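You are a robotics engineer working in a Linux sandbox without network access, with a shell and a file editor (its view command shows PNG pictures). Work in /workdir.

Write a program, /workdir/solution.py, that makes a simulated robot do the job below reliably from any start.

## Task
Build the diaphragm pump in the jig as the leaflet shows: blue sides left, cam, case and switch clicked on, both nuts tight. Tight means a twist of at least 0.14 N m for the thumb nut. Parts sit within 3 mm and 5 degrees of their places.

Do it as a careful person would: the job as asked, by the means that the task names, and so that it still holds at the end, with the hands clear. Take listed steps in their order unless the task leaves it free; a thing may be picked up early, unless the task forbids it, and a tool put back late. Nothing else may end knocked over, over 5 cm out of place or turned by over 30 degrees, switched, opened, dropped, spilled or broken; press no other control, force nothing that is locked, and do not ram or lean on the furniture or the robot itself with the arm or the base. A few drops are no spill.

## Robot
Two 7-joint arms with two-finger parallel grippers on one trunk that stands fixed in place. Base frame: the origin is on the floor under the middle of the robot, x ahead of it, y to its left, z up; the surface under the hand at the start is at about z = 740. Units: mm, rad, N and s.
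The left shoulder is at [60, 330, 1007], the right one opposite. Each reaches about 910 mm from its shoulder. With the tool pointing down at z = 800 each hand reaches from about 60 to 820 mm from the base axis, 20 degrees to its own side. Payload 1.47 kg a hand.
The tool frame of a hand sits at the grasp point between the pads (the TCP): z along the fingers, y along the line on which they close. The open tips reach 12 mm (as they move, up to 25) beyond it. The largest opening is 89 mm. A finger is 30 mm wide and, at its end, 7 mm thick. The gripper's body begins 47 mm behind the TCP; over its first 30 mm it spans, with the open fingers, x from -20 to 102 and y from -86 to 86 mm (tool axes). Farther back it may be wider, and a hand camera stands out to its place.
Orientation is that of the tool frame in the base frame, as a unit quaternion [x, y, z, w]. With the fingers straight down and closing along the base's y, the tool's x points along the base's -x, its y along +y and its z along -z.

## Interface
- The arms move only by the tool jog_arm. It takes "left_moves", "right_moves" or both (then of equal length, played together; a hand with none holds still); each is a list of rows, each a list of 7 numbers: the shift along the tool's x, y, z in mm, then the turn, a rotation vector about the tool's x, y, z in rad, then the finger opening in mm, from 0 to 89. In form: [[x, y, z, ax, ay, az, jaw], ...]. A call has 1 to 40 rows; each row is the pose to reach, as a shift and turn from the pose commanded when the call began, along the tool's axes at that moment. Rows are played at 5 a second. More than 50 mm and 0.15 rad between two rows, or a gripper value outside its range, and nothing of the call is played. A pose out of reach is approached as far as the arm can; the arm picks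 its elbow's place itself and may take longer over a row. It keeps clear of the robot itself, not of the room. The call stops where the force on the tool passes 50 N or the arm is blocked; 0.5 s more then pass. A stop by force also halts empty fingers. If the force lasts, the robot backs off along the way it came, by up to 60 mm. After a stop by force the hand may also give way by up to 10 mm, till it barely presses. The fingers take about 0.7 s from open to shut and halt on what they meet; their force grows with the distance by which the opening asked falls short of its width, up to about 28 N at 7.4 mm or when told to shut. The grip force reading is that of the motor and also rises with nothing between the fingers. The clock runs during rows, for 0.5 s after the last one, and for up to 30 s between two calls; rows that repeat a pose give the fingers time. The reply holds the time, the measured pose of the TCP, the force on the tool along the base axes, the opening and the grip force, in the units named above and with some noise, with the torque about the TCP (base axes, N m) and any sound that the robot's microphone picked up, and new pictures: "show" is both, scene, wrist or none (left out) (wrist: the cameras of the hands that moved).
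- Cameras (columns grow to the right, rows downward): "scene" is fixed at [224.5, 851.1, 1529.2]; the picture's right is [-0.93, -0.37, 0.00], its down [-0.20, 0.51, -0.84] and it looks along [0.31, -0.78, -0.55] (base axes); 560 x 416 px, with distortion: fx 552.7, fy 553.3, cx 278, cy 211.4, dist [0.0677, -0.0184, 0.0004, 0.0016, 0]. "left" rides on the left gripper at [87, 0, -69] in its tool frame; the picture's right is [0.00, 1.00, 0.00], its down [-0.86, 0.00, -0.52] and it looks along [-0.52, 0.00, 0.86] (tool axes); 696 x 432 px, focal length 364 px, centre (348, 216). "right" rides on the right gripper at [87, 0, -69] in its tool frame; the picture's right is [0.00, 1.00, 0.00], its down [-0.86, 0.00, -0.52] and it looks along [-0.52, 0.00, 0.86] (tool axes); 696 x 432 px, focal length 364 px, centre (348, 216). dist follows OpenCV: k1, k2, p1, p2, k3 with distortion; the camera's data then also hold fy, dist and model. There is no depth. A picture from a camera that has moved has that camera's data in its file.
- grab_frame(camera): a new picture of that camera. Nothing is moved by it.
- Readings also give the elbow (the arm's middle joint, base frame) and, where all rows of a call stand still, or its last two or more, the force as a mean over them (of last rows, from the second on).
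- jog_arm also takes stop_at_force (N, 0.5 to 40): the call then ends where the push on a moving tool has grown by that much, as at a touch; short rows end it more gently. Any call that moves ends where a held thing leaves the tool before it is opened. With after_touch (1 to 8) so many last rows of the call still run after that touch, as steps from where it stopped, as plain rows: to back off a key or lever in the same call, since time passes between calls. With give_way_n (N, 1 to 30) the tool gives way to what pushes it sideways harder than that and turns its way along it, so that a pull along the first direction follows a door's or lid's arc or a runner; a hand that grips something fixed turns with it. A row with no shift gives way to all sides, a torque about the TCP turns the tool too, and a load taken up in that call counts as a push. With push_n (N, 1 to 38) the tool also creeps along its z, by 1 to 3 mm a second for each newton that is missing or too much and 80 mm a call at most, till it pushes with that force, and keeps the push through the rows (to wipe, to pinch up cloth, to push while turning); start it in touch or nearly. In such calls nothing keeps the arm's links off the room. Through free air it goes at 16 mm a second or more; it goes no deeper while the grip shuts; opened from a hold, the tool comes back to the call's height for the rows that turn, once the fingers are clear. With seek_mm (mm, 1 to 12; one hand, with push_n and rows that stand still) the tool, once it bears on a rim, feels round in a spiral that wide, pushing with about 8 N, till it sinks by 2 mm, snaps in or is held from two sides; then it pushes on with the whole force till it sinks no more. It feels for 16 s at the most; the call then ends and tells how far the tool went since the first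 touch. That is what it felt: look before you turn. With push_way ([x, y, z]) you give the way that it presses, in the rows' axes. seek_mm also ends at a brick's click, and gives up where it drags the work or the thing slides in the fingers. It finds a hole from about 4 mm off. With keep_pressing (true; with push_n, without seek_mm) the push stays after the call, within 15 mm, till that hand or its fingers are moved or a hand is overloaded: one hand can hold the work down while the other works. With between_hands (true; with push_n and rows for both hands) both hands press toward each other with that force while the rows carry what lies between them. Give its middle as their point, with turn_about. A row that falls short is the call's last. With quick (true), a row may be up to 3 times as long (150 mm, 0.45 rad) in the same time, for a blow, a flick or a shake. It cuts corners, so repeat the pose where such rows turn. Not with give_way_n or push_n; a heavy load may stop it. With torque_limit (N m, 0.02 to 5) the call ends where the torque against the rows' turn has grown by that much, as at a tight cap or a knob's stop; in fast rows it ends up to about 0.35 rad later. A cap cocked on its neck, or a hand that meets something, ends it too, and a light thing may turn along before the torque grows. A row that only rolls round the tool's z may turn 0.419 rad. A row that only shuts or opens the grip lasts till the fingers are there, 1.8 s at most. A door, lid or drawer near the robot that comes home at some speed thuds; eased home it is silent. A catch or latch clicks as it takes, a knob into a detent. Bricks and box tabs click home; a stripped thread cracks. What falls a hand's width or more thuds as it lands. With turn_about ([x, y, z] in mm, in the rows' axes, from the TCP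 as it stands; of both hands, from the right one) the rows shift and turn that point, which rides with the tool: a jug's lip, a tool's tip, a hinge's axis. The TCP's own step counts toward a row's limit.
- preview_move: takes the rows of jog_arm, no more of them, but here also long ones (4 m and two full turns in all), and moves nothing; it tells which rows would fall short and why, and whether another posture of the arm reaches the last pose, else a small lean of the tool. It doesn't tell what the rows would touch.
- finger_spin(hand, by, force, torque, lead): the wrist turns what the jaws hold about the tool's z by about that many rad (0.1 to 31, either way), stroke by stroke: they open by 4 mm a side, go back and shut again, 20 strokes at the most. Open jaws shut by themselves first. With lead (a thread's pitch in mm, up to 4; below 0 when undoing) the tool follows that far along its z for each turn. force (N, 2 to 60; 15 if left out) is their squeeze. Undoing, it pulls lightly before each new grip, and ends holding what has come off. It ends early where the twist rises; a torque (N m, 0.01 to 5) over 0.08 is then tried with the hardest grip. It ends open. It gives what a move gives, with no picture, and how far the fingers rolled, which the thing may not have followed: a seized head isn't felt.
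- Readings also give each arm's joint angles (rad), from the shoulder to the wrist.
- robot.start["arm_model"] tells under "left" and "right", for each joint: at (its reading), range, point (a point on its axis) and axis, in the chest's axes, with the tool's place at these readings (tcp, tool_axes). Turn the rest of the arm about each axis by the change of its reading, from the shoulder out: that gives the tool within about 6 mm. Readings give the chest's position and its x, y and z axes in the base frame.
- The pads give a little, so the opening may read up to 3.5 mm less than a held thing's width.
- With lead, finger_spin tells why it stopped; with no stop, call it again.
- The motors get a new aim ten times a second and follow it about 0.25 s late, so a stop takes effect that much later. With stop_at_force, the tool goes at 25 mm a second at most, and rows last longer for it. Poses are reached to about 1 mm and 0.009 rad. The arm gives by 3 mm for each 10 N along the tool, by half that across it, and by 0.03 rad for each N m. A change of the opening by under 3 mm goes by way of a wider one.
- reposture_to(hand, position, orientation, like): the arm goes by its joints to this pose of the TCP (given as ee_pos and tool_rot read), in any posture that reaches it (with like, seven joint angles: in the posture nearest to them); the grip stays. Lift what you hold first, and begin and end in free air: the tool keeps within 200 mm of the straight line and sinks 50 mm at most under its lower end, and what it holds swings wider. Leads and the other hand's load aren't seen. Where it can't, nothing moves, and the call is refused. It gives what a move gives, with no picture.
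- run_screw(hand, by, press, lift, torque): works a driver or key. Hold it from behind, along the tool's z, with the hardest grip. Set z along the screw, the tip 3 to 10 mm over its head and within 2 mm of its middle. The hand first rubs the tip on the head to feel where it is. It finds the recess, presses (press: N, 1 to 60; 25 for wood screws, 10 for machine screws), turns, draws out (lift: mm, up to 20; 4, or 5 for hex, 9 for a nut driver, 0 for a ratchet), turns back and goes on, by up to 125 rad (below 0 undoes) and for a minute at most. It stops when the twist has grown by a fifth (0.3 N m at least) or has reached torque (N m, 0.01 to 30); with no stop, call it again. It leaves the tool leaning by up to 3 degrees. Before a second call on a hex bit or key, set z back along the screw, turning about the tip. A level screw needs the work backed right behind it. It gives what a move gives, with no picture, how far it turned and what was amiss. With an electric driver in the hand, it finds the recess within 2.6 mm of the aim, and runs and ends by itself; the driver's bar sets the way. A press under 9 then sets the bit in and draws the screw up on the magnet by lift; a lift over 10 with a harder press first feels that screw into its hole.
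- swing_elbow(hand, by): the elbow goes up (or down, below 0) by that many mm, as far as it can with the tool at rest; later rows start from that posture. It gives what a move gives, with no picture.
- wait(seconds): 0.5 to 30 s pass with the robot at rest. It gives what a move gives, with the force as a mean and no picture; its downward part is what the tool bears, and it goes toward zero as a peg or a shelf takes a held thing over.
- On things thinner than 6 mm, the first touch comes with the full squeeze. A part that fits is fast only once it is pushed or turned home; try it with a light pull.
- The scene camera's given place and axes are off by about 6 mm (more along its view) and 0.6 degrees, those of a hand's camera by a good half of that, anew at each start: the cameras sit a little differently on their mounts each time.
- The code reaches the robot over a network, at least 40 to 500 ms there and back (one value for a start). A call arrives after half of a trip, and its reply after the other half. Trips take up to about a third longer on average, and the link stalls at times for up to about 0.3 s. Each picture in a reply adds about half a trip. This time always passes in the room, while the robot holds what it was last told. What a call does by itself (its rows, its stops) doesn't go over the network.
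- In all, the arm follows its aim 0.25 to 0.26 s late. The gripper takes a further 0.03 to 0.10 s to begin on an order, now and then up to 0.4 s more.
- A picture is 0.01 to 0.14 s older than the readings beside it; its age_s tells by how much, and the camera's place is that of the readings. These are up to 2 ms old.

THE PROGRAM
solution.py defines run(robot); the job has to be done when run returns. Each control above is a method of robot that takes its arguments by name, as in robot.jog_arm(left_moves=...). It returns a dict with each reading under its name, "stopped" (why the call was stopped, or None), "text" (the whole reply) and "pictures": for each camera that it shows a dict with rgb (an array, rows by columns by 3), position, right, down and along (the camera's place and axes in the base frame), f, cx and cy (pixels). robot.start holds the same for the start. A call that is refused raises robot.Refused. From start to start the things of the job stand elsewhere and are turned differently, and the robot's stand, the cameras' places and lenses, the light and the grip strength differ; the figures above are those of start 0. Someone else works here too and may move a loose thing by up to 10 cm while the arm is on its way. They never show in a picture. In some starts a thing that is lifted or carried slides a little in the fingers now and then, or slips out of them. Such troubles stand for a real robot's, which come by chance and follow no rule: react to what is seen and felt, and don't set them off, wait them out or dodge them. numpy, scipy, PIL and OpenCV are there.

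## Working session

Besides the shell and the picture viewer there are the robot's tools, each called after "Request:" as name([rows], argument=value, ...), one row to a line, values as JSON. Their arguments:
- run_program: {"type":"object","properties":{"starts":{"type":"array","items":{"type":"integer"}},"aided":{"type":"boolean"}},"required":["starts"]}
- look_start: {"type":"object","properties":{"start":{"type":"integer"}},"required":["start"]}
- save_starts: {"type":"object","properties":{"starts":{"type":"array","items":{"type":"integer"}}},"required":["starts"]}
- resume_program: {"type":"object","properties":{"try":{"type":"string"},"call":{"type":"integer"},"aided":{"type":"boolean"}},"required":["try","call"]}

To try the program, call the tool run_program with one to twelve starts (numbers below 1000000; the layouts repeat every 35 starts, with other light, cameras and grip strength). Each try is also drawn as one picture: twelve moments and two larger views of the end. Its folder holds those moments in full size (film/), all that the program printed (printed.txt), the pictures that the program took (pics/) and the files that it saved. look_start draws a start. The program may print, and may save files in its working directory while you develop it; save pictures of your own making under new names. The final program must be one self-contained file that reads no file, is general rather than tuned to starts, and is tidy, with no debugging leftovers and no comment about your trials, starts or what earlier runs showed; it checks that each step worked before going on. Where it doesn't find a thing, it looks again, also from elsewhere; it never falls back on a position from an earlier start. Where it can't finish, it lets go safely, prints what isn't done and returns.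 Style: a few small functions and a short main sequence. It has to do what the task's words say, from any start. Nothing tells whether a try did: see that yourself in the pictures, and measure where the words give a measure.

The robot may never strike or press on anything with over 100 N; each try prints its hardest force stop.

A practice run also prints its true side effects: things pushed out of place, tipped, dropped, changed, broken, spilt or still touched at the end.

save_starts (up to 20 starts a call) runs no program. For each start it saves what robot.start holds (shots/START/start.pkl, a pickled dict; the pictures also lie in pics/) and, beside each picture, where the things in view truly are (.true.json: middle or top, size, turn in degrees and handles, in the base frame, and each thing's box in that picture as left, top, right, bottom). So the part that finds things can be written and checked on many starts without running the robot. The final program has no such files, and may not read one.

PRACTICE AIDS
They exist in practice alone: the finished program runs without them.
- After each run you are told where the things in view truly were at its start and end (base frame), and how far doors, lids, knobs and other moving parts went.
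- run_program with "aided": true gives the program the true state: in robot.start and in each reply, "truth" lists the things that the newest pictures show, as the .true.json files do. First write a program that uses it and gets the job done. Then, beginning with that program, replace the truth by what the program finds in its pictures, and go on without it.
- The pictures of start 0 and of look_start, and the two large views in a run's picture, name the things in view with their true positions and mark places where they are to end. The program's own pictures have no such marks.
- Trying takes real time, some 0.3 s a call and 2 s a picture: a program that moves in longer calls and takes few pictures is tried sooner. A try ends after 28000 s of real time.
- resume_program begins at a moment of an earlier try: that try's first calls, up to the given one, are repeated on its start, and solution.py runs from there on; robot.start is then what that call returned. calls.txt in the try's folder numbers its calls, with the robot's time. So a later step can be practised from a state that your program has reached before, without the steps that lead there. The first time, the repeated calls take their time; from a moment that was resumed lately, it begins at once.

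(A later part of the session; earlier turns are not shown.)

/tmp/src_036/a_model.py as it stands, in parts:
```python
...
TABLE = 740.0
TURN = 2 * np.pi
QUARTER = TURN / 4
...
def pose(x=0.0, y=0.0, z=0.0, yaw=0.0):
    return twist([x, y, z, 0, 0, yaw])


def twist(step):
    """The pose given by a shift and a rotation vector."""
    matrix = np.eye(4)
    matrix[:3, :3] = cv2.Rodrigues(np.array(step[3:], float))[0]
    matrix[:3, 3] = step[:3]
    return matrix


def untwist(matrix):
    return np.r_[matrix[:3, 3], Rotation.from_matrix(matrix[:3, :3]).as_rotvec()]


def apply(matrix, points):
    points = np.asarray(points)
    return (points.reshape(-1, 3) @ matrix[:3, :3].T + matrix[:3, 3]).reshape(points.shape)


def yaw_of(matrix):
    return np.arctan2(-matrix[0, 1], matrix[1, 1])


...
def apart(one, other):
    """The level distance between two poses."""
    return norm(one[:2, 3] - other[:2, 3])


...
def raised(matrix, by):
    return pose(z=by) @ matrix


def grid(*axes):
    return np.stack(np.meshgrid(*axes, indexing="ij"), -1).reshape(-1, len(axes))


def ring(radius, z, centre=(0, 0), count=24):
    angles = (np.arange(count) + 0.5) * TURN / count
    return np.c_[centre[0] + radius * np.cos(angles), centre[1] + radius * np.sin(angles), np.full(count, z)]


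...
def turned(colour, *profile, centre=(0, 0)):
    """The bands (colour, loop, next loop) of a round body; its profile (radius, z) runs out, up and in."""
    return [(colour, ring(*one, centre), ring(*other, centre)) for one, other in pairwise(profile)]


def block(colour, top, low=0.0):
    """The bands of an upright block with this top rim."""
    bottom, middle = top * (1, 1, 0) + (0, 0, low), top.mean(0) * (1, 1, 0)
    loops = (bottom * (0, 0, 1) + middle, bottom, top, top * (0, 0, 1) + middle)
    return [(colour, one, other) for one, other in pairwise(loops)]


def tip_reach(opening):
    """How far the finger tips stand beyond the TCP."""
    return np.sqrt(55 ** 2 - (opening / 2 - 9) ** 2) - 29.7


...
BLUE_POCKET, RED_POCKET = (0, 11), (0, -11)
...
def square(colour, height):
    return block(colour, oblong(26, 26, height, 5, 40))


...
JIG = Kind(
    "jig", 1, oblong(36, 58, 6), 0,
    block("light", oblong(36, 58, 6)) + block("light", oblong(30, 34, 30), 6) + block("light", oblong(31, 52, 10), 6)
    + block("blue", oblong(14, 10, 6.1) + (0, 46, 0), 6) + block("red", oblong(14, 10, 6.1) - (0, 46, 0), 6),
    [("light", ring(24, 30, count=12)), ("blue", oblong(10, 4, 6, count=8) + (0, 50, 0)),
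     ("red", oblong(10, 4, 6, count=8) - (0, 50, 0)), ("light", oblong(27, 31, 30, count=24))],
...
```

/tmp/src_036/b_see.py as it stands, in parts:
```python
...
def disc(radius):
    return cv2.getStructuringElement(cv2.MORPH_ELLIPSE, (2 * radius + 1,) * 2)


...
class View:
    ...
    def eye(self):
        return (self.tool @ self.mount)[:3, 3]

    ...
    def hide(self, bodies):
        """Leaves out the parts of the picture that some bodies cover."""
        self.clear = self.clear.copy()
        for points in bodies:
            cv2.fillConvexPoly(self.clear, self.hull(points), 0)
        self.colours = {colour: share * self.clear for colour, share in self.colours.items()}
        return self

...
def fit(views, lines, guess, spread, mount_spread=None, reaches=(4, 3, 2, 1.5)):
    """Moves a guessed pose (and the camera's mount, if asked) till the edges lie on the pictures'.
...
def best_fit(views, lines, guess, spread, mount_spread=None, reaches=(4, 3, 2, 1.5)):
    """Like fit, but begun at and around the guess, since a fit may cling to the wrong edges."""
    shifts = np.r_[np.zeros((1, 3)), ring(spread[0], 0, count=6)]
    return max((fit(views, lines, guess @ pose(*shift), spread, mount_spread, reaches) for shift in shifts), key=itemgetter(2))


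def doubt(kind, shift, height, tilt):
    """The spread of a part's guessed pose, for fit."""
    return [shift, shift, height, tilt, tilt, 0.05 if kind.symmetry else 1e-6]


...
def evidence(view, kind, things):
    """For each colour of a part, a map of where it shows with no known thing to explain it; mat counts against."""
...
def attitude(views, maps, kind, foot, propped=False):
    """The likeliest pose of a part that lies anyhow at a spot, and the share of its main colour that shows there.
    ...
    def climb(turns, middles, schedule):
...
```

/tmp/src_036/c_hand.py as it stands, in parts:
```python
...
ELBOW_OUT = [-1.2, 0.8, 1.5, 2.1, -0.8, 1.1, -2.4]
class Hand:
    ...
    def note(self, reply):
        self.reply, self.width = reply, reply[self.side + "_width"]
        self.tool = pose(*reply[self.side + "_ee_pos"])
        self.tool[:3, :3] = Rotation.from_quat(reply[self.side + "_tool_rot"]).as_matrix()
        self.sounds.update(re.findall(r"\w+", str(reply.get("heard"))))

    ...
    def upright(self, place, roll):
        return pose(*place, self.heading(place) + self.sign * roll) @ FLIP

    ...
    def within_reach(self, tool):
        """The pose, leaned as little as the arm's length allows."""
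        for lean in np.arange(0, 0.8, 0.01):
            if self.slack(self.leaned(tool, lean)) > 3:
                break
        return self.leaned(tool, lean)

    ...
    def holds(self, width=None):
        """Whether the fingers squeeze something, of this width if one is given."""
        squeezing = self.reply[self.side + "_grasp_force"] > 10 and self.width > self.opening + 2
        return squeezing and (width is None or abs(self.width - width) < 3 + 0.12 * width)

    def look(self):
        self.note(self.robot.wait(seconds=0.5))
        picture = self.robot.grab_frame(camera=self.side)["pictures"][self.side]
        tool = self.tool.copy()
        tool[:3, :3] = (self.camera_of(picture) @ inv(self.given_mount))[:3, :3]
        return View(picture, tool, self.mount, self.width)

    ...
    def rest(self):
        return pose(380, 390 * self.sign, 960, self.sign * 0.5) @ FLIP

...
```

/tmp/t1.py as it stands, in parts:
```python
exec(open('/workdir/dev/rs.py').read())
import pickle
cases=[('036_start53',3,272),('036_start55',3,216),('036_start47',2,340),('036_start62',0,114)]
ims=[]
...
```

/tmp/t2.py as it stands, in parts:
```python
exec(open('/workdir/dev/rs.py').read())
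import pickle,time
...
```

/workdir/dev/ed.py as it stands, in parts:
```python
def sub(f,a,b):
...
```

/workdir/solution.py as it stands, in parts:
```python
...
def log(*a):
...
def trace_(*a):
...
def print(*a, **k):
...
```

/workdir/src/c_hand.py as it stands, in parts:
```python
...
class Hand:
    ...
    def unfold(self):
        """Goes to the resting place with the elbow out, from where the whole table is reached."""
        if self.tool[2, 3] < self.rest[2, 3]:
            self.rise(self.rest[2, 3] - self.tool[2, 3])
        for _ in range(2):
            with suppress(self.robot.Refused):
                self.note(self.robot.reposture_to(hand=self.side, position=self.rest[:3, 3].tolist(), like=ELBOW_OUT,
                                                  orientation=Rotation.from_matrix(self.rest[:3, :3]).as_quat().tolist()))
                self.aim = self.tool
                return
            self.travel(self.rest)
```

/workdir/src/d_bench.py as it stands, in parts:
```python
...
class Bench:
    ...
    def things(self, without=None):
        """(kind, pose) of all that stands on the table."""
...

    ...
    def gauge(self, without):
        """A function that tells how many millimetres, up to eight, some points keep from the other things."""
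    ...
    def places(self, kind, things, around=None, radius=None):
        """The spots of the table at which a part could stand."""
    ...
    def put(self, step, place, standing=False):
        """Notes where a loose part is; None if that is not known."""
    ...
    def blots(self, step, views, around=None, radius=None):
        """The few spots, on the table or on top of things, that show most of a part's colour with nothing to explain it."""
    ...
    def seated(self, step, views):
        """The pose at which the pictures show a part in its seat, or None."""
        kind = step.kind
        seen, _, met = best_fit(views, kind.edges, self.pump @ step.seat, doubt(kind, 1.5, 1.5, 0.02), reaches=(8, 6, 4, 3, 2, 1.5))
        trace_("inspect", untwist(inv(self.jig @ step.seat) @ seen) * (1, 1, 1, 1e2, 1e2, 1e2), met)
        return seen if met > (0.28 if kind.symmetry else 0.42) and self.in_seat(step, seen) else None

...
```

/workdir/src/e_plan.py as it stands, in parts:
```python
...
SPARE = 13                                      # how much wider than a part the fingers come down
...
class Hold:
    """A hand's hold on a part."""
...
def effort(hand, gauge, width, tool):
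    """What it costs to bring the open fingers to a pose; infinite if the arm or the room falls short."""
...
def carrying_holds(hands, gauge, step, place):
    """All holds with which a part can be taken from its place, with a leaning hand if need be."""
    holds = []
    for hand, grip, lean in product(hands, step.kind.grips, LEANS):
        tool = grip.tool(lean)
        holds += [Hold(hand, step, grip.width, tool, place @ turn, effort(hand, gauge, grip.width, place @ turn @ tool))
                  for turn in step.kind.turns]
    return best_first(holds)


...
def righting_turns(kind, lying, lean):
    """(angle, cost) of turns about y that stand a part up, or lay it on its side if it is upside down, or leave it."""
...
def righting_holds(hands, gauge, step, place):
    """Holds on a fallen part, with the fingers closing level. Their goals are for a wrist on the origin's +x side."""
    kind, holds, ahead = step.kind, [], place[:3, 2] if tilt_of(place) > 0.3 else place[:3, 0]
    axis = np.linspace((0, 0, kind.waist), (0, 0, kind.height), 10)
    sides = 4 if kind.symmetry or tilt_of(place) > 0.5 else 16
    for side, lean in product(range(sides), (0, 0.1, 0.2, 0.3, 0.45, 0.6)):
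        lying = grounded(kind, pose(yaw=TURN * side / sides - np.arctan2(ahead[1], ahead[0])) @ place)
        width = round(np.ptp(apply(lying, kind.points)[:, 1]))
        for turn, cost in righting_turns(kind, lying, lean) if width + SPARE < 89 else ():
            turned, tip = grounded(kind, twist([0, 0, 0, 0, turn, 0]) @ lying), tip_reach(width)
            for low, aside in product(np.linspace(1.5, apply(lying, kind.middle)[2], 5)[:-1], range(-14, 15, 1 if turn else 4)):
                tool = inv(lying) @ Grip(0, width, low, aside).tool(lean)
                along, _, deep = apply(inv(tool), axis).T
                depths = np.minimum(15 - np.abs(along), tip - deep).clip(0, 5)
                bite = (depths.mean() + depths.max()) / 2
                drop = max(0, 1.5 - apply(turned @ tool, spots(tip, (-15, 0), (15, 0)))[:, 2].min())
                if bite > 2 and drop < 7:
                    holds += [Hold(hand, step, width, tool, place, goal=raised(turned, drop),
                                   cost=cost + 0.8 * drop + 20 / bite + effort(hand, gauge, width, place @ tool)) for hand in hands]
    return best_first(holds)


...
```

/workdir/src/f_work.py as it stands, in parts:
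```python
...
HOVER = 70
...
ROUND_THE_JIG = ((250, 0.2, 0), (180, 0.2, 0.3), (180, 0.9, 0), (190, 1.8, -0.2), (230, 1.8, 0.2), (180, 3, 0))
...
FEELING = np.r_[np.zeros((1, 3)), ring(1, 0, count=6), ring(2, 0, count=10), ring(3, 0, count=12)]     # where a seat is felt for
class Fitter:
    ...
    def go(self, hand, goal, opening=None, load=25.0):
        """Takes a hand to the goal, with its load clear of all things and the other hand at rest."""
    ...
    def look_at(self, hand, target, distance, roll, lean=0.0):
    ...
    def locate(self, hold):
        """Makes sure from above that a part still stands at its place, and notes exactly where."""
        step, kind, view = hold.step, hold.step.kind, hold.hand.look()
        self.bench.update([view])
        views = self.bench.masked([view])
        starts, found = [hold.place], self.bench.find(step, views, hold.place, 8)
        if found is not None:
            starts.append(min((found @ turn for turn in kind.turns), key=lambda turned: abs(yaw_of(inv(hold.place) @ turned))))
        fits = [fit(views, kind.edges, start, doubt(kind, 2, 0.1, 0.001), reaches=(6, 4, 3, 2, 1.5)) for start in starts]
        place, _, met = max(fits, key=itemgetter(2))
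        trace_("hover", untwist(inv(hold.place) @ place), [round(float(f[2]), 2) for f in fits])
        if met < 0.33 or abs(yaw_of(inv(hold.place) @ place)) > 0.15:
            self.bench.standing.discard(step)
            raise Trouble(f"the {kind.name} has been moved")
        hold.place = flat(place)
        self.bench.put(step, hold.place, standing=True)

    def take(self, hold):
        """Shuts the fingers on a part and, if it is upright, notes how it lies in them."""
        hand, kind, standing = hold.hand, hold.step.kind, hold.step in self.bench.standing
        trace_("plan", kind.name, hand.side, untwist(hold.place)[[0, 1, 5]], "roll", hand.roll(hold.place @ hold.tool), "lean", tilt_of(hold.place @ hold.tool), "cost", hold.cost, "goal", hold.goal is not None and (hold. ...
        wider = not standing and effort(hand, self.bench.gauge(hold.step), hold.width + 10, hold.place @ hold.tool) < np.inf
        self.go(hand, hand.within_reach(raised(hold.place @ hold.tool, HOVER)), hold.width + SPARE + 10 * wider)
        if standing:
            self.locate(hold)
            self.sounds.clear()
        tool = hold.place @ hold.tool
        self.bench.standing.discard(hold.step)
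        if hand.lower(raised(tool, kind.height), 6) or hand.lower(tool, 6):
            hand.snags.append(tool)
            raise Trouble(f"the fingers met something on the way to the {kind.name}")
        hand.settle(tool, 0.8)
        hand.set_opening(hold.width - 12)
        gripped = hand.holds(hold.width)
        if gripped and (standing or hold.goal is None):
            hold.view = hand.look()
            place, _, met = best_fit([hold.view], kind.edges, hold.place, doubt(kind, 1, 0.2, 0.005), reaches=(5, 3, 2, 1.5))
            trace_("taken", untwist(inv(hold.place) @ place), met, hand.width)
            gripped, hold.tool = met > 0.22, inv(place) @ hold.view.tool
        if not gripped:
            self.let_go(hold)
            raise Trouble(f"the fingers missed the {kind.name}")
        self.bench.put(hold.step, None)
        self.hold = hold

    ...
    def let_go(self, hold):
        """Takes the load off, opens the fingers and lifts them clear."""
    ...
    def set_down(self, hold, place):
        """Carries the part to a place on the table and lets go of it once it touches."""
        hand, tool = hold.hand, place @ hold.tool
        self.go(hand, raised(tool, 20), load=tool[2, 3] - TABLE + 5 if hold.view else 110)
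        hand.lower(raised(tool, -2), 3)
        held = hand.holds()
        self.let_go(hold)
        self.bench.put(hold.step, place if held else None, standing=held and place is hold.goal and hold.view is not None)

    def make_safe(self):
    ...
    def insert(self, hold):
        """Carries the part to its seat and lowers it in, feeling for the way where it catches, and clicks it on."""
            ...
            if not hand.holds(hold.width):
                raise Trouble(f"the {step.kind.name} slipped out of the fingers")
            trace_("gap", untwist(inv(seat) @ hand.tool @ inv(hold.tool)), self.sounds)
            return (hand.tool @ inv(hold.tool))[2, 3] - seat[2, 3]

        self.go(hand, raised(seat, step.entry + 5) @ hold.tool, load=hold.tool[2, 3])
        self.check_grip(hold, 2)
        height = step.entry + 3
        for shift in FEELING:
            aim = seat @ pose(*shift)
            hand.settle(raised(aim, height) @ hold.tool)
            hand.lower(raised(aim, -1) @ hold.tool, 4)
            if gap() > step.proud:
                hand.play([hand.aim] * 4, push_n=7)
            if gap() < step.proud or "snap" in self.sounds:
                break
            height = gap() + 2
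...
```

```bash
cd /workdir && cat > dev/final.sh <<'E'
#!/bin/sh
cd /workdir; cat src/a_model.py src/b_see.py src/c_hand.py src/d_bench.py src/e_plan.py src/f_work.py | grep -v '^ *trace_(' > solution.py; python -m py_compile solution.py; md5sum solution.py; wc -l solution.py
E
sh dev/final.sh; (python -m pyflakes solution.py || true) 2>&1 | head; awk 'length>125{print FILENAME": "FNR": "length}' solution.py | wc -l; awk 'length>128{print FNR": "length": "$0}' solution.py; grep -n -i -E "trace_|open\(|pickle|truth|trial|start [0-9]|debug|log\(" solution.py | cut -c1-150
python - <<'E'
import ast,collections
src=open('/workdir/solution.py').read();t=ast.parse(src)
names=collections.Counter()
for n in ast.walk(t):
    if isinstance(n,ast.Name) and isinstance(n.ctx,ast.Load): names[n.id]+=1
    if isinstance(n,ast.Attribute) and isinstance(n.ctx,ast.Load): names[n.attr]+=1
for n in ast.walk(t):
    if isinstance(n,(ast.FunctionDef,ast.ClassDef)) and not names[n.name]: print('unused',n.name)
    if isinstance(n,(ast.Import,ast.ImportFrom)):
        for a in n.names:
            if not names[a.asname or a.name]: print('unused import',a.name)
    if isinstance(n,ast.Name) and isinstance(n.ctx,ast.Store) and not names[n.id] and n.id!='_': print('unused var',n.id,n.lineno)
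for f in ast.walk(t):
    if isinstance(f,ast.FunctionDef):
        st={n.id for n in ast.walk(f) if isinstance(n,ast.Name) and isinstance(n.ctx,ast.Store)}|{a.arg for a in f.args.args}
        ld={n.id for n in ast.walk(f) if isinstance(n,ast.Name) and isinstance(n.ctx,ast.Load)}
        if st-ld-{'_','self'}: print(f.name,st-ld-{'_','self'})
print(sorted([(f.end_lineno-f.lineno+1,f.name) for f in ast.walk(t) if isinstance(f,ast.FunctionDef)])[-8:])
E
```

```text
e5808bef82f614d05d96a80975964bb3  solution.py
1452 solution.py
python3.13: No module named pyflakes
21
280: 134:     square("light", 12) + turned("blue", (10, 12), (7, 12), centre=BLUE_POCKET) + turned("red", (10, 12), (7, 12), centre=RED_POCKET),
289: 131:     + block("blue", oblong(6, 8.5, 14, count=12) + (0, 34.5, 0), 2) + block("red", oblong(6, 8.5, 14, count=12) - (0, 34.5, 0), 2),
571: 134:             turns, middles = outer * turns[parents] * inner, middles[parents] + random.normal(0, wide * kind.radius * (0.8, 0.8, 0.8))
585: 132:     turns, middles, *_ = climb(Rotation.from_euler("ZYZ", starts * TURN), np.tile(foot + (0, 0, kind.radius / 2), (len(starts), 1)),
597: 135:     first, second = (np.tanh(norm(cv2.Sobel(np.log(cv2.GaussianBlur(np.float32(view.rgb), (0, 0), 0.8) + 20), -1, 0, 1), axis=2) / 0.8)
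702: 131:         for (z0, z1), (s0, s1) in (((places[0, 2], height), (0, 0)), ((height, height), (0, 1)), ((height, places[1, 2]), (1, 1))):
703: 137:             rows = max(abs(z1 - z0), (s1 - s0) * max(apart(*ends), 300 * abs(rolls[1] - rolls[0]), 400 * norm(tilts[1] - tilts[0]))) / 28
943: 132:         seen, _, met = best_fit(views, kind.edges, self.pump @ step.seat, doubt(kind, 1.5, 1.5, 0.02), reaches=(8, 6, 4, 3, 2, 1.5))
952: 131:         place, share = attitude(views, [evidence(view, kind, self.things(step)) for view in views], kind, blots[0][:3, 3], propped)
1015: 134:             holds += [Hold(hand, step, grip.width, tool, place @ turn, seating + effort(hand, gauge, grip.width, place @ turn @ tool))
1091: 132:                                    cost=cost + 0.8 * drop + 20 / bite + effort(hand, gauge, width, place @ tool)) for hand in hands]
1116: 129: FEELING = np.r_[np.zeros((1, 3)), ring(1, 0, count=6), ring(2, 0, count=10), ring(3, 0, count=12)]     # where a seat is felt for
1175: 138:             views = [self.look_at(hand, guess[:3, 3] + (0, 0, 25), distance, roll + turn, lean) for distance, roll, lean in ROUND_THE_JIG]
1397: 138:         """Seats and fastens the part in the fingers. A click, a tight thread or a long way in proves its seat; else the pictures must."""
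353:    logs = np.log(cv2.GaussianBlur(rgb.astype(np.float32), (0, 0), 0.6) + 8)
533:    brightness = np.log(view.rgb.max(2) + np.float32(8))
597:    first, second = (np.tanh(norm(cv2.Sobel(np.log(cv2.GaussianBlur(np.float32(view.rgb), (0, 0), 0.8) + 20), -1, 0, 1), axis=2) / 0.8)
unused run
unused __init__
unused __init__
unused __init__
unused __init__
[(20, 'righting_holds'), (20, 'search'), (21, 'detect'), (25, 'blots'), (25, 'take'), (31, 'attitude'), (33, 'fit'), (33, 'insert')]
```

```bash
cd /workdir && for f in src/*.py; do awk -v f=$f 'length>120 && !/trace_\(/{print f":"FNR":"$0}' $f; done
```

```text
src/a_model.py:152:        tipped = twist([corner + np.clip(30 * lean, -10, 10), 0, 0, 0, -lean, 0]) @ pose(-corner, 0, tip_reach(self.width))
src/a_model.py:280:    square("light", 12) + turned("blue", (10, 12), (7, 12), centre=BLUE_POCKET) + turned("red", (10, 12), (7, 12), centre=RED_POCKET),
src/a_model.py:289:    + block("blue", oblong(6, 8.5, 14, count=12) + (0, 34.5, 0), 2) + block("red", oblong(6, 8.5, 14, count=12) - (0, 34.5, 0), 2),
src/b_see.py:44:        self.hide([apply(tool, grid((-16, 16), side * (opening / 2 + np.array([-1, outer])), (-60, tip_reach(opening) - short)))
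src/b_see.py:175:    return max((fit(views, lines, guess @ pose(*shift), spread, mount_spread, reaches) for shift in shifts), key=itemgetter(2))
src/b_see.py:241:            outer, inner = (Rotation.from_rotvec(random.normal(0, wide * axes)) for axes in ((sway, sway, 1), (0, 0, 0.5)))
src/b_see.py:242:            turns, middles = outer * turns[parents] * inner, middles[parents] + random.normal(0, wide * kind.radius * (0.8, 0.8, 0.8))
src/b_see.py:256:    turns, middles, *_ = climb(Rotation.from_euler("ZYZ", starts * TURN), np.tile(foot + (0, 0, kind.radius / 2), (len(starts), 1)),
src/b_see.py:268:    first, second = (np.tanh(norm(cv2.Sobel(np.log(cv2.GaussianBlur(np.float32(view.rgb), (0, 0), 0.8) + 20), -1, 0, 1), axis=2) / 0.8)
src/c_hand.py:99:        tilts = np.array([untwist(end @ inv(self.upright(place, roll)))[3:] for end, place, roll in zip(ends, places, rolls)])
src/c_hand.py:102:        for (z0, z1), (s0, s1) in (((places[0, 2], height), (0, 0)), ((height, height), (0, 1)), ((height, places[1, 2]), (1, 1))):
src/c_hand.py:103:            rows = max(abs(z1 - z0), (s1 - s0) * max(apart(*ends), 300 * abs(rolls[1] - rolls[0]), 400 * norm(tilts[1] - tilts[0]))) / 28
src/c_hand.py:183:                                                  orientation=Rotation.from_matrix(self.rest[:3, :3]).as_quat().tolist()))
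src/d_bench.py:6:WORK_AREA = ((-100, 0), (315, 345))                     # from the jig: the middle and half extent of where things may fall
src/d_bench.py:23:    points = np.concatenate([grid(*(np.linspace(a, b, int(np.ceil((b - a) / 5)) + 1) for a, b in zip(*box))) for box in paired])
src/d_bench.py:46:        _, labels, sizes, _ = cv2.connectedComponentsWithStats(cv2.morphologyEx(np.uint8(seen), cv2.MORPH_OPEN, disc(1)))
src/d_bench.py:121:        """The few spots, on the table or on top of things, that show most of a part's colour with nothing to explain it."""
src/d_bench.py:128:            behind = view.eye + (middles - view.eye) * (view.eye[2] - TABLE) / np.maximum(view.eye[2] - middles[..., 2:], 1)
src/d_bench.py:158:        seen, _, met = best_fit(views, kind.edges, self.pump @ step.seat, doubt(kind, 1.5, 1.5, 0.02), reaches=(8, 6, 4, 3, 2, 1.5))
src/d_bench.py:168:        place, share = attitude(views, [evidence(view, kind, self.things(step)) for view in views], kind, blots[0][:3, 3], propped)
src/d_bench.py:178:        """The pose of a part near a spot that the pictures show from all sides, or None; and whether it stands on the table."""
src/e_plan.py:41:            holds += [Hold(hand, step, grip.width, tool, place @ turn, seating + effort(hand, gauge, grip.width, place @ turn @ tool))
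src/e_plan.py:93:    wanted, steady = (fallen, 0.6 * kind.tipping) if fallen < 2.6 else (fallen - QUARTER, 0.12 if kind.symmetry else 0.25)
src/e_plan.py:109:            for low, aside in product(np.linspace(1.5, apply(lying, kind.middle)[2], 5)[:-1], range(-14, 15, 1 if turn else 4)):
src/e_plan.py:117:                                   cost=cost + 0.8 * drop + 20 / bite + effort(hand, gauge, width, place @ tool)) for hand in hands]
src/e_plan.py:128:        costs = [effort(hold.hand, gauge, hold.width, goal @ hold.tool) + 0.005 * rank for rank, goal in enumerate(goals)]
src/f_work.py:11:FEELING = np.r_[np.zeros((1, 3)), ring(1, 0, count=6), ring(2, 0, count=10), ring(3, 0, count=12)]     # where a seat is felt for
src/f_work.py:70:            views = [self.look_at(hand, guess[:3, 3] + (0, 0, 25), distance, roll + turn, lean) for distance, roll, lean in ROUND_THE_JIG]
src/f_work.py:71:            jig, mount, met = best_fit(views, JIG.edges, guess, [4, 4, 1, 0.003, 0.003, 0.1], [4, 4, 4, 0.008, 0.008, 0.008],
src/f_work.py:97:        """Finds out where and how a part lies: where it was last seen, below the busy hand, or anywhere on the table."""
src/f_work.py:124:            starts.append(min((found @ turn for turn in kind.turns), key=lambda turned: abs(yaw_of(inv(hold.place) @ turned))))
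src/f_work.py:125:        fits = [fit(views, kind.edges, start, doubt(kind, 2, 0.1, 0.001), reaches=(6, 4, 3, 2, 1.5)) for start in starts]
src/f_work.py:138:        wider = not standing and effort(hand, self.bench.gauge(hold.step), hold.width + 10, hold.place @ hold.tool) < np.inf
src/f_work.py:153:            place, _, met = best_fit([hold.view], kind.edges, hold.place, doubt(kind, 1, 0.2, 0.005), reaches=(5, 3, 2, 1.5))
src/f_work.py:184:        self.bench.put(hold.step, place if held else None, standing=held and place is hold.goal and hold.view is not None)
src/f_work.py:300:        """Seats and fastens the part in the fingers. A click, a tight thread or a long way in proves its seat; else the pictures must."""
```

```bash
cd /workdir && cp -r src /tmp/src_040 && cat > /tmp/tidy.py <<'E'
import sys; sys.path.insert(0,'/workdir/dev')
from ed import sub
A,B,C,D,E_,F='a_model.py b_see.py c_hand.py d_bench.py e_plan.py f_work.py'.split()
sub(A,"""        tipped = twist([corner + np.clip(30 * lean, -10, 10), 0, 0, 0, -lean, 0]) @ pose(-corner, 0, tip_reach(self.width))
""","""        pivot = corner + np.clip(30 * lean, -10, 10)
        tipped = twist([pivot, 0, 0, 0, -lean, 0]) @ pose(-corner, 0, tip_reach(self.width))
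""")
sub(A,"""    square("light", 12) + turned("blue", (10, 12), (7, 12), centre=BLUE_POCKET) + turned("red", (10, 12), (7, 12), centre=RED_POCKET),
""","""    square("light", 12) + turned("blue", (10, 12), (7, 12), centre=BLUE_POCKET)
    + turned("red", (10, 12), (7, 12), centre=RED_POCKET),
""")
sub(A,"""(0, 34.5, 0), 2) + block("red",""","""(0, 34.5, 0), 2)
    + block("red",""")
sub(B,"""        self.hide([apply(tool, grid((-16, 16), side * (opening / 2 + np.array([-1, outer])), (-60, tip_reach(opening) - short)))
                   for side in (-1, 1) for outer, short in ((9, -0.5), (30, 38))])
""","""        fingers = [grid((-16, 16), side * (opening / 2 + np.array([-1, outer])), (-60, tip_reach(opening) - short))
                   for side in (-1, 1) for outer, short in ((9, -0.5), (30, 38))]
        self.hide(apply(tool, fingers))
""")
sub(B,"""    return max((fit(views, lines, guess @ pose(*shift), spread, mount_spread, reaches) for shift in shifts), key=itemgetter(2))
""","""    fits = [fit(views, lines, guess @ pose(*shift), spread, mount_spread, reaches) for shift in shifts]
    return max(fits, key=itemgetter(2))
""")
sub(B,"""            outer, inner = (Rotation.from_rotvec(random.normal(0, wide * axes)) for axes in ((sway, sway, 1), (0, 0, 0.5)))
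            turns, middles = outer * turns[parents] * inner, middles[parents] + random.normal(0, wide * kind.radius * (0.8, 0.8, 0.8))
""","""            outer = Rotation.from_rotvec(random.normal(0, wide * (sway, sway, 1)))
            inner = Rotation.from_rotvec(random.normal(0, wide * (0, 0, 0.5)))
            turns = outer * turns[parents] * inner
            middles = middles[parents] + random.normal(0, wide * kind.radius * (0.8, 0.8, 0.8))
""")
sub(B,"""    turns, middles, *_ = climb(Rotation.from_euler("ZYZ", starts * TURN), np.tile(foot + (0, 0, kind.radius / 2), (len(starts), 1)),
""","""    middles = np.tile(foot + (0, 0, kind.radius / 2), (len(starts), 1))
    turns, middles, *_ = climb(Rotation.from_euler("ZYZ", starts * TURN), middles,
""")
sub(B,"""    first, second = (np.tanh(norm(cv2.Sobel(np.log(cv2.GaussianBlur(np.float32(view.rgb), (0, 0), 0.8) + 20), -1, 0, 1), axis=2) / 0.8)
                     for view in (before, after))
""","""    logs = [np.log(cv2.GaussianBlur(np.float32(view.rgb), (0, 0), 0.8) + 20) for view in (before, after)]
    first, second = (np.tanh(norm(cv2.Sobel(picture, -1, 0, 1), axis=2) / 0.8) for picture in logs)
""")
sub(C,"""        tilts = np.array([untwist(end @ inv(self.upright(place, roll)))[3:] for end, place, roll in zip(ends, places, rolls)])
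        height = max(height, *places[:, 2])
        poses = []
        for (z0, z1), (s0, s1) in (((places[0, 2], height), (0, 0)), ((height, height), (0, 1)), ((height, places[1, 2]), (1, 1))):
            rows = max(abs(z1 - z0), (s1 - s0) * max(apart(*ends), 300 * abs(rolls[1] - rolls[0]), 400 * norm(tilts[1] - tilts[0]))) / 28
""","""        tilts = [untwist(end @ inv(self.upright(end[:3, 3], roll)))[3:] for end, roll in zip(ends, rolls)]
        across = max(apart(*ends), 300 * abs(rolls[1] - rolls[0]), 400 * norm(tilts[1] - tilts[0]))
        height = max(height, *places[:, 2])
        poses = []
        for (s0, z0), (s1, z1) in pairwise([(0, places[0, 2]), (0, height), (1, height), (1, places[1, 2])]):
            rows = max(abs(z1 - z0), (s1 - s0) * across) / 28
""")
sub(C,"""        for _ in range(2):
            with suppress(self.robot.Refused):
                self.note(self.robot.reposture_to(hand=self.side, position=self.rest[:3, 3].tolist(), like=ELBOW_OUT,
                                                  orientation=Rotation.from_matrix(self.rest[:3, :3]).as_quat().tolist()))
""","""        place, turn = self.rest[:3, 3].tolist(), Rotation.from_matrix(self.rest[:3, :3]).as_quat().tolist()
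        for _ in range(2):
            with suppress(self.robot.Refused):
                self.note(self.robot.reposture_to(hand=self.side, position=place, orientation=turn, like=ELBOW_OUT))
""")
sub(D,"# from the jig: the middle and half extent of where things may fall","# where things may fall: middle, from the jig, and half extent")
sub(D,"""    points = np.concatenate([grid(*(np.linspace(a, b, int(np.ceil((b - a) / 5)) + 1) for a, b in zip(*box))) for box in paired])
""","""    points = np.concatenate([grid(*(np.linspace(a, b, int(np.ceil((b - a) / 5)) + 1) for a, b in zip(*box)))
                             for box in paired])
""")
sub(D,"""        _, labels, sizes, _ = cv2.connectedComponentsWithStats(cv2.morphologyEx(np.uint8(seen), cv2.MORPH_OPEN, disc(1)))
""","""        seen = cv2.morphologyEx(np.uint8(seen), cv2.MORPH_OPEN, disc(1))
        _, labels, sizes, _ = cv2.connectedComponentsWithStats(seen)
""")
sub(D,'''"""The few spots, on the table or on top of things, that show most of a part's colour with nothing to explain it."""''','''"""The few spots, on the table or on things, that show most of a part's colour with nothing to explain it."""''')
sub(D,"""            behind = view.eye + (middles - view.eye) * (view.eye[2] - TABLE) / np.maximum(view.eye[2] - middles[..., 2:], 1)
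""","""            rays = middles - view.eye
            behind = view.eye + rays * (view.eye[2] - TABLE) / np.maximum(-rays[..., 2:], 1)
""")
sub(D,"""        kind = step.kind
        seen, _, met = best_fit(views, kind.edges, self.pump @ step.seat, doubt(kind, 1.5, 1.5, 0.02), reaches=(8, 6, 4, 3, 2, 1.5))
""","""        kind, seat = step.kind, self.pump @ step.seat
        seen, _, met = best_fit(views, kind.edges, seat, doubt(kind, 1.5, 1.5, 0.02), reaches=(8, 6, 4, 3, 2, 1.5))
""")
sub(D,"""        place, share = attitude(views, [evidence(view, kind, self.things(step)) for view in views], kind, blots[0][:3, 3], propped)
""","""        maps = [evidence(view, kind, self.things(step)) for view in views]
        place, share = attitude(views, maps, kind, blots[0][:3, 3], propped)
""")
sub(D,'''"""The pose of a part near a spot that the pictures show from all sides, or None; and whether it stands on the table."""''','''"""A part's pose near a spot that the pictures show from all sides, or None; and whether it stands upright."""''')
sub(E_,"""            holds += [Hold(hand, step, grip.width, tool, place @ turn, seating + effort(hand, gauge, grip.width, place @ turn @ tool))
                      for turn in step.kind.turns]
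""","""            holds += [Hold(hand, step, grip.width, tool, alike, seating + effort(hand, gauge, grip.width, alike @ tool))
                      for alike in place @ step.kind.turns]
""")
sub(E_,"""        holds += [Hold(hand, step, grip.width, tool, place @ turn, effort(hand, gauge, grip.width, place @ turn @ tool))
                  for turn in step.kind.turns]
""","""        holds += [Hold(hand, step, grip.width, tool, alike, effort(hand, gauge, grip.width, alike @ tool))
                  for alike in place @ step.kind.turns]
""")
sub(E_,"""    wanted, steady = (fallen, 0.6 * kind.tipping) if fallen < 2.6 else (fallen - QUARTER, 0.12 if kind.symmetry else 0.25)
""","""    if fallen < 2.6:
        wanted, steady = fallen, 0.6 * kind.tipping
    else:
        wanted, steady = fallen - QUARTER, 0.12 if kind.symmetry else 0.25
""")
sub(E_,"""            for low, aside in product(np.linspace(1.5, apply(lying, kind.middle)[2], 5)[:-1], range(-14, 15, 1 if turn else 4)):
""","""            for low, aside in product(lows, range(-14, 15, 1 if turn else 4)):
""")
sub(E_,"""        for turn, cost in righting_turns(kind, lying, lean) if""","""        lows = np.linspace(1.5, apply(lying, kind.middle)[2], 4, endpoint=False)
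        for turn, cost in righting_turns(kind, lying, lean) if""")
sub(E_,"""place @ tool)) for hand in hands]
""","""place @ tool))
                              for hand in hands]
""")
sub(E_,"""        costs = [effort(hold.hand, gauge, hold.width, goal @ hold.tool) + 0.005 * rank for rank, goal in enumerate(goals)]
""","""        costs = [effort(hold.hand, gauge, hold.width, goal @ hold.tool) + 0.005 * rank
                 for rank, goal in enumerate(goals)]
""")
sub(F,"""FEELING = np.r_[np.zeros((1, 3)), ring(1, 0, count=6), ring(2, 0, count=10), ring(3, 0, count=12)]     # where a seat is felt for
""","""FEELING_SHIFTS = np.r_[np.zeros((1, 3)), ring(1, 0, count=6), ring(2, 0, count=10), ring(3, 0, count=12)]
""")
sub(F,"in FEELING:","in FEELING_SHIFTS:")
sub(F,"""            views = [self.look_at(hand, guess[:3, 3] + (0, 0, 25), distance, roll + turn, lean) for distance, roll, lean in ROUND_THE_JIG]
            jig, mount, met = best_fit(views, JIG.edges, guess, [4, 4, 1, 0.003, 0.003, 0.1], [4, 4, 4, 0.008, 0.008, 0.008],
                                       reaches=(12, 8, 6, 4, 3, 2, 1.5))
""","""            views = [self.look_at(hand, guess[:3, 3] + (0, 0, 25), distance, roll + turn, lean)
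                     for distance, roll, lean in ROUND_THE_JIG]
            jig, mount, met = best_fit(views, JIG.edges, guess, spread=[4, 4, 1, 0.003, 0.003, 0.1],
                                       mount_spread=[4, 4, 4, 0.008, 0.008, 0.008], reaches=(12, 8, 6, 4, 3, 2, 1.5))
""")
sub(F,'''"""Finds out where and how a part lies: where it was last seen, below the busy hand, or anywhere on the table."""''','''"""Finds where and how a part lies: where it was last seen, below the busy hand, or anywhere on the table."""''')
sub(F,"""            starts.append(min((found @ turn for turn in kind.turns), key=lambda turned: abs(yaw_of(inv(hold.place) @ turned))))
        fits = [fit(views, kind.edges, start, doubt(kind, 2, 0.1, 0.001), reaches=(6, 4, 3, 2, 1.5)) for start in starts]
""","""            guesses.append(min(found @ kind.turns, key=lambda alike: abs(yaw_of(inv(hold.place) @ alike))))
        spread = doubt(kind, 2, 0.1, 0.001)
        fits = [fit(views, kind.edges, guess, spread, reaches=(6, 4, 3, 2, 1.5)) for guess in guesses]
""")
sub(F,"        starts, found = [hold.place],","        guesses, found = [hold.place],")
sub(F,"""        wider = not standing and effort(hand, self.bench.gauge(hold.step), hold.width + 10, hold.place @ hold.tool) < np.inf
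        self.go(hand, hand.within_reach(raised(hold.place @ hold.tool, HOVER)), hold.width + SPARE + 10 * wider)
        if standing:
            self.locate(hold)
            self.sounds.clear()
        tool = hold.place @ hold.tool
""","""        tool = hold.place @ hold.tool
        wider = not standing and effort(hand, self.bench.gauge(hold.step), hold.width + 10, tool) < np.inf
        self.go(hand, hand.within_reach(raised(tool, HOVER)), hold.width + SPARE + 10 * wider)
        if standing:
            self.locate(hold)
            self.sounds.clear()
            tool = hold.place @ hold.tool
""")
sub(F,"""            hold.view = hand.look()
            place, _, met = best_fit([hold.view], kind.edges, hold.place, doubt(kind, 1, 0.2, 0.005), reaches=(5, 3, 2, 1.5))
""","""            hold.view, spread = hand.look(), doubt(kind, 1, 0.2, 0.005)
            place, _, met = best_fit([hold.view], kind.edges, hold.place, spread, reaches=(5, 3, 2, 1.5))
""")
sub(F,"""        held = hand.holds()
        self.let_go(hold)
        self.bench.put(hold.step, place if held else None, standing=held and place is hold.goal and hold.view is not None)
""","""        held, as_planned = hand.holds(), place is hold.goal and hold.view is not None
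        self.let_go(hold)
        self.bench.put(hold.step, place if held else None, standing=held and as_planned)
""")
sub(F,'''        """Seats and fastens the part in the fingers. A click, a tight thread or a long way in proves its seat; else the pictures must."""
''','''        """Seats and fastens the part in the fingers.

        A click, a tight thread or a long way in proves its seat; else the pictures must.
        """
''')
E
python /tmp/tidy.py && sh dev/final.sh && awk 'length>120{print FNR": "length": "$0}' solution.py; export OMP_NUM_THREADS=1 OPENBLAS_NUM_THREADS=1; python /tmp/t1.py | grep -E "^036"; python /tmp/t2.py | grep plan
```

```text
39e634b9f79e9c13cb175253495c6f8d  solution.py
1477 solution.py
036_start53 (array([609.81, -75.03, 806.72]), array([-0.02,  0.31,  0.95])) False
036_start55 (array([551.19, 317.3 , 740.  ]), array([0., 0., 1.])) True
036_start47 (array([655.59,  29.59, 780.6 ]), array([-0.65,  0.53, -0.54])) False
036_start62 (array([613.42,  41.17, 770.51]), array([-0.01, -0.01,  1.  ])) False
  plan ('right', np.float64(33.425488618524675))
  plan ('left', np.float64(29.205525841910287))
  plan None
  plan ('left', np.float64(30.060876533163125))
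```

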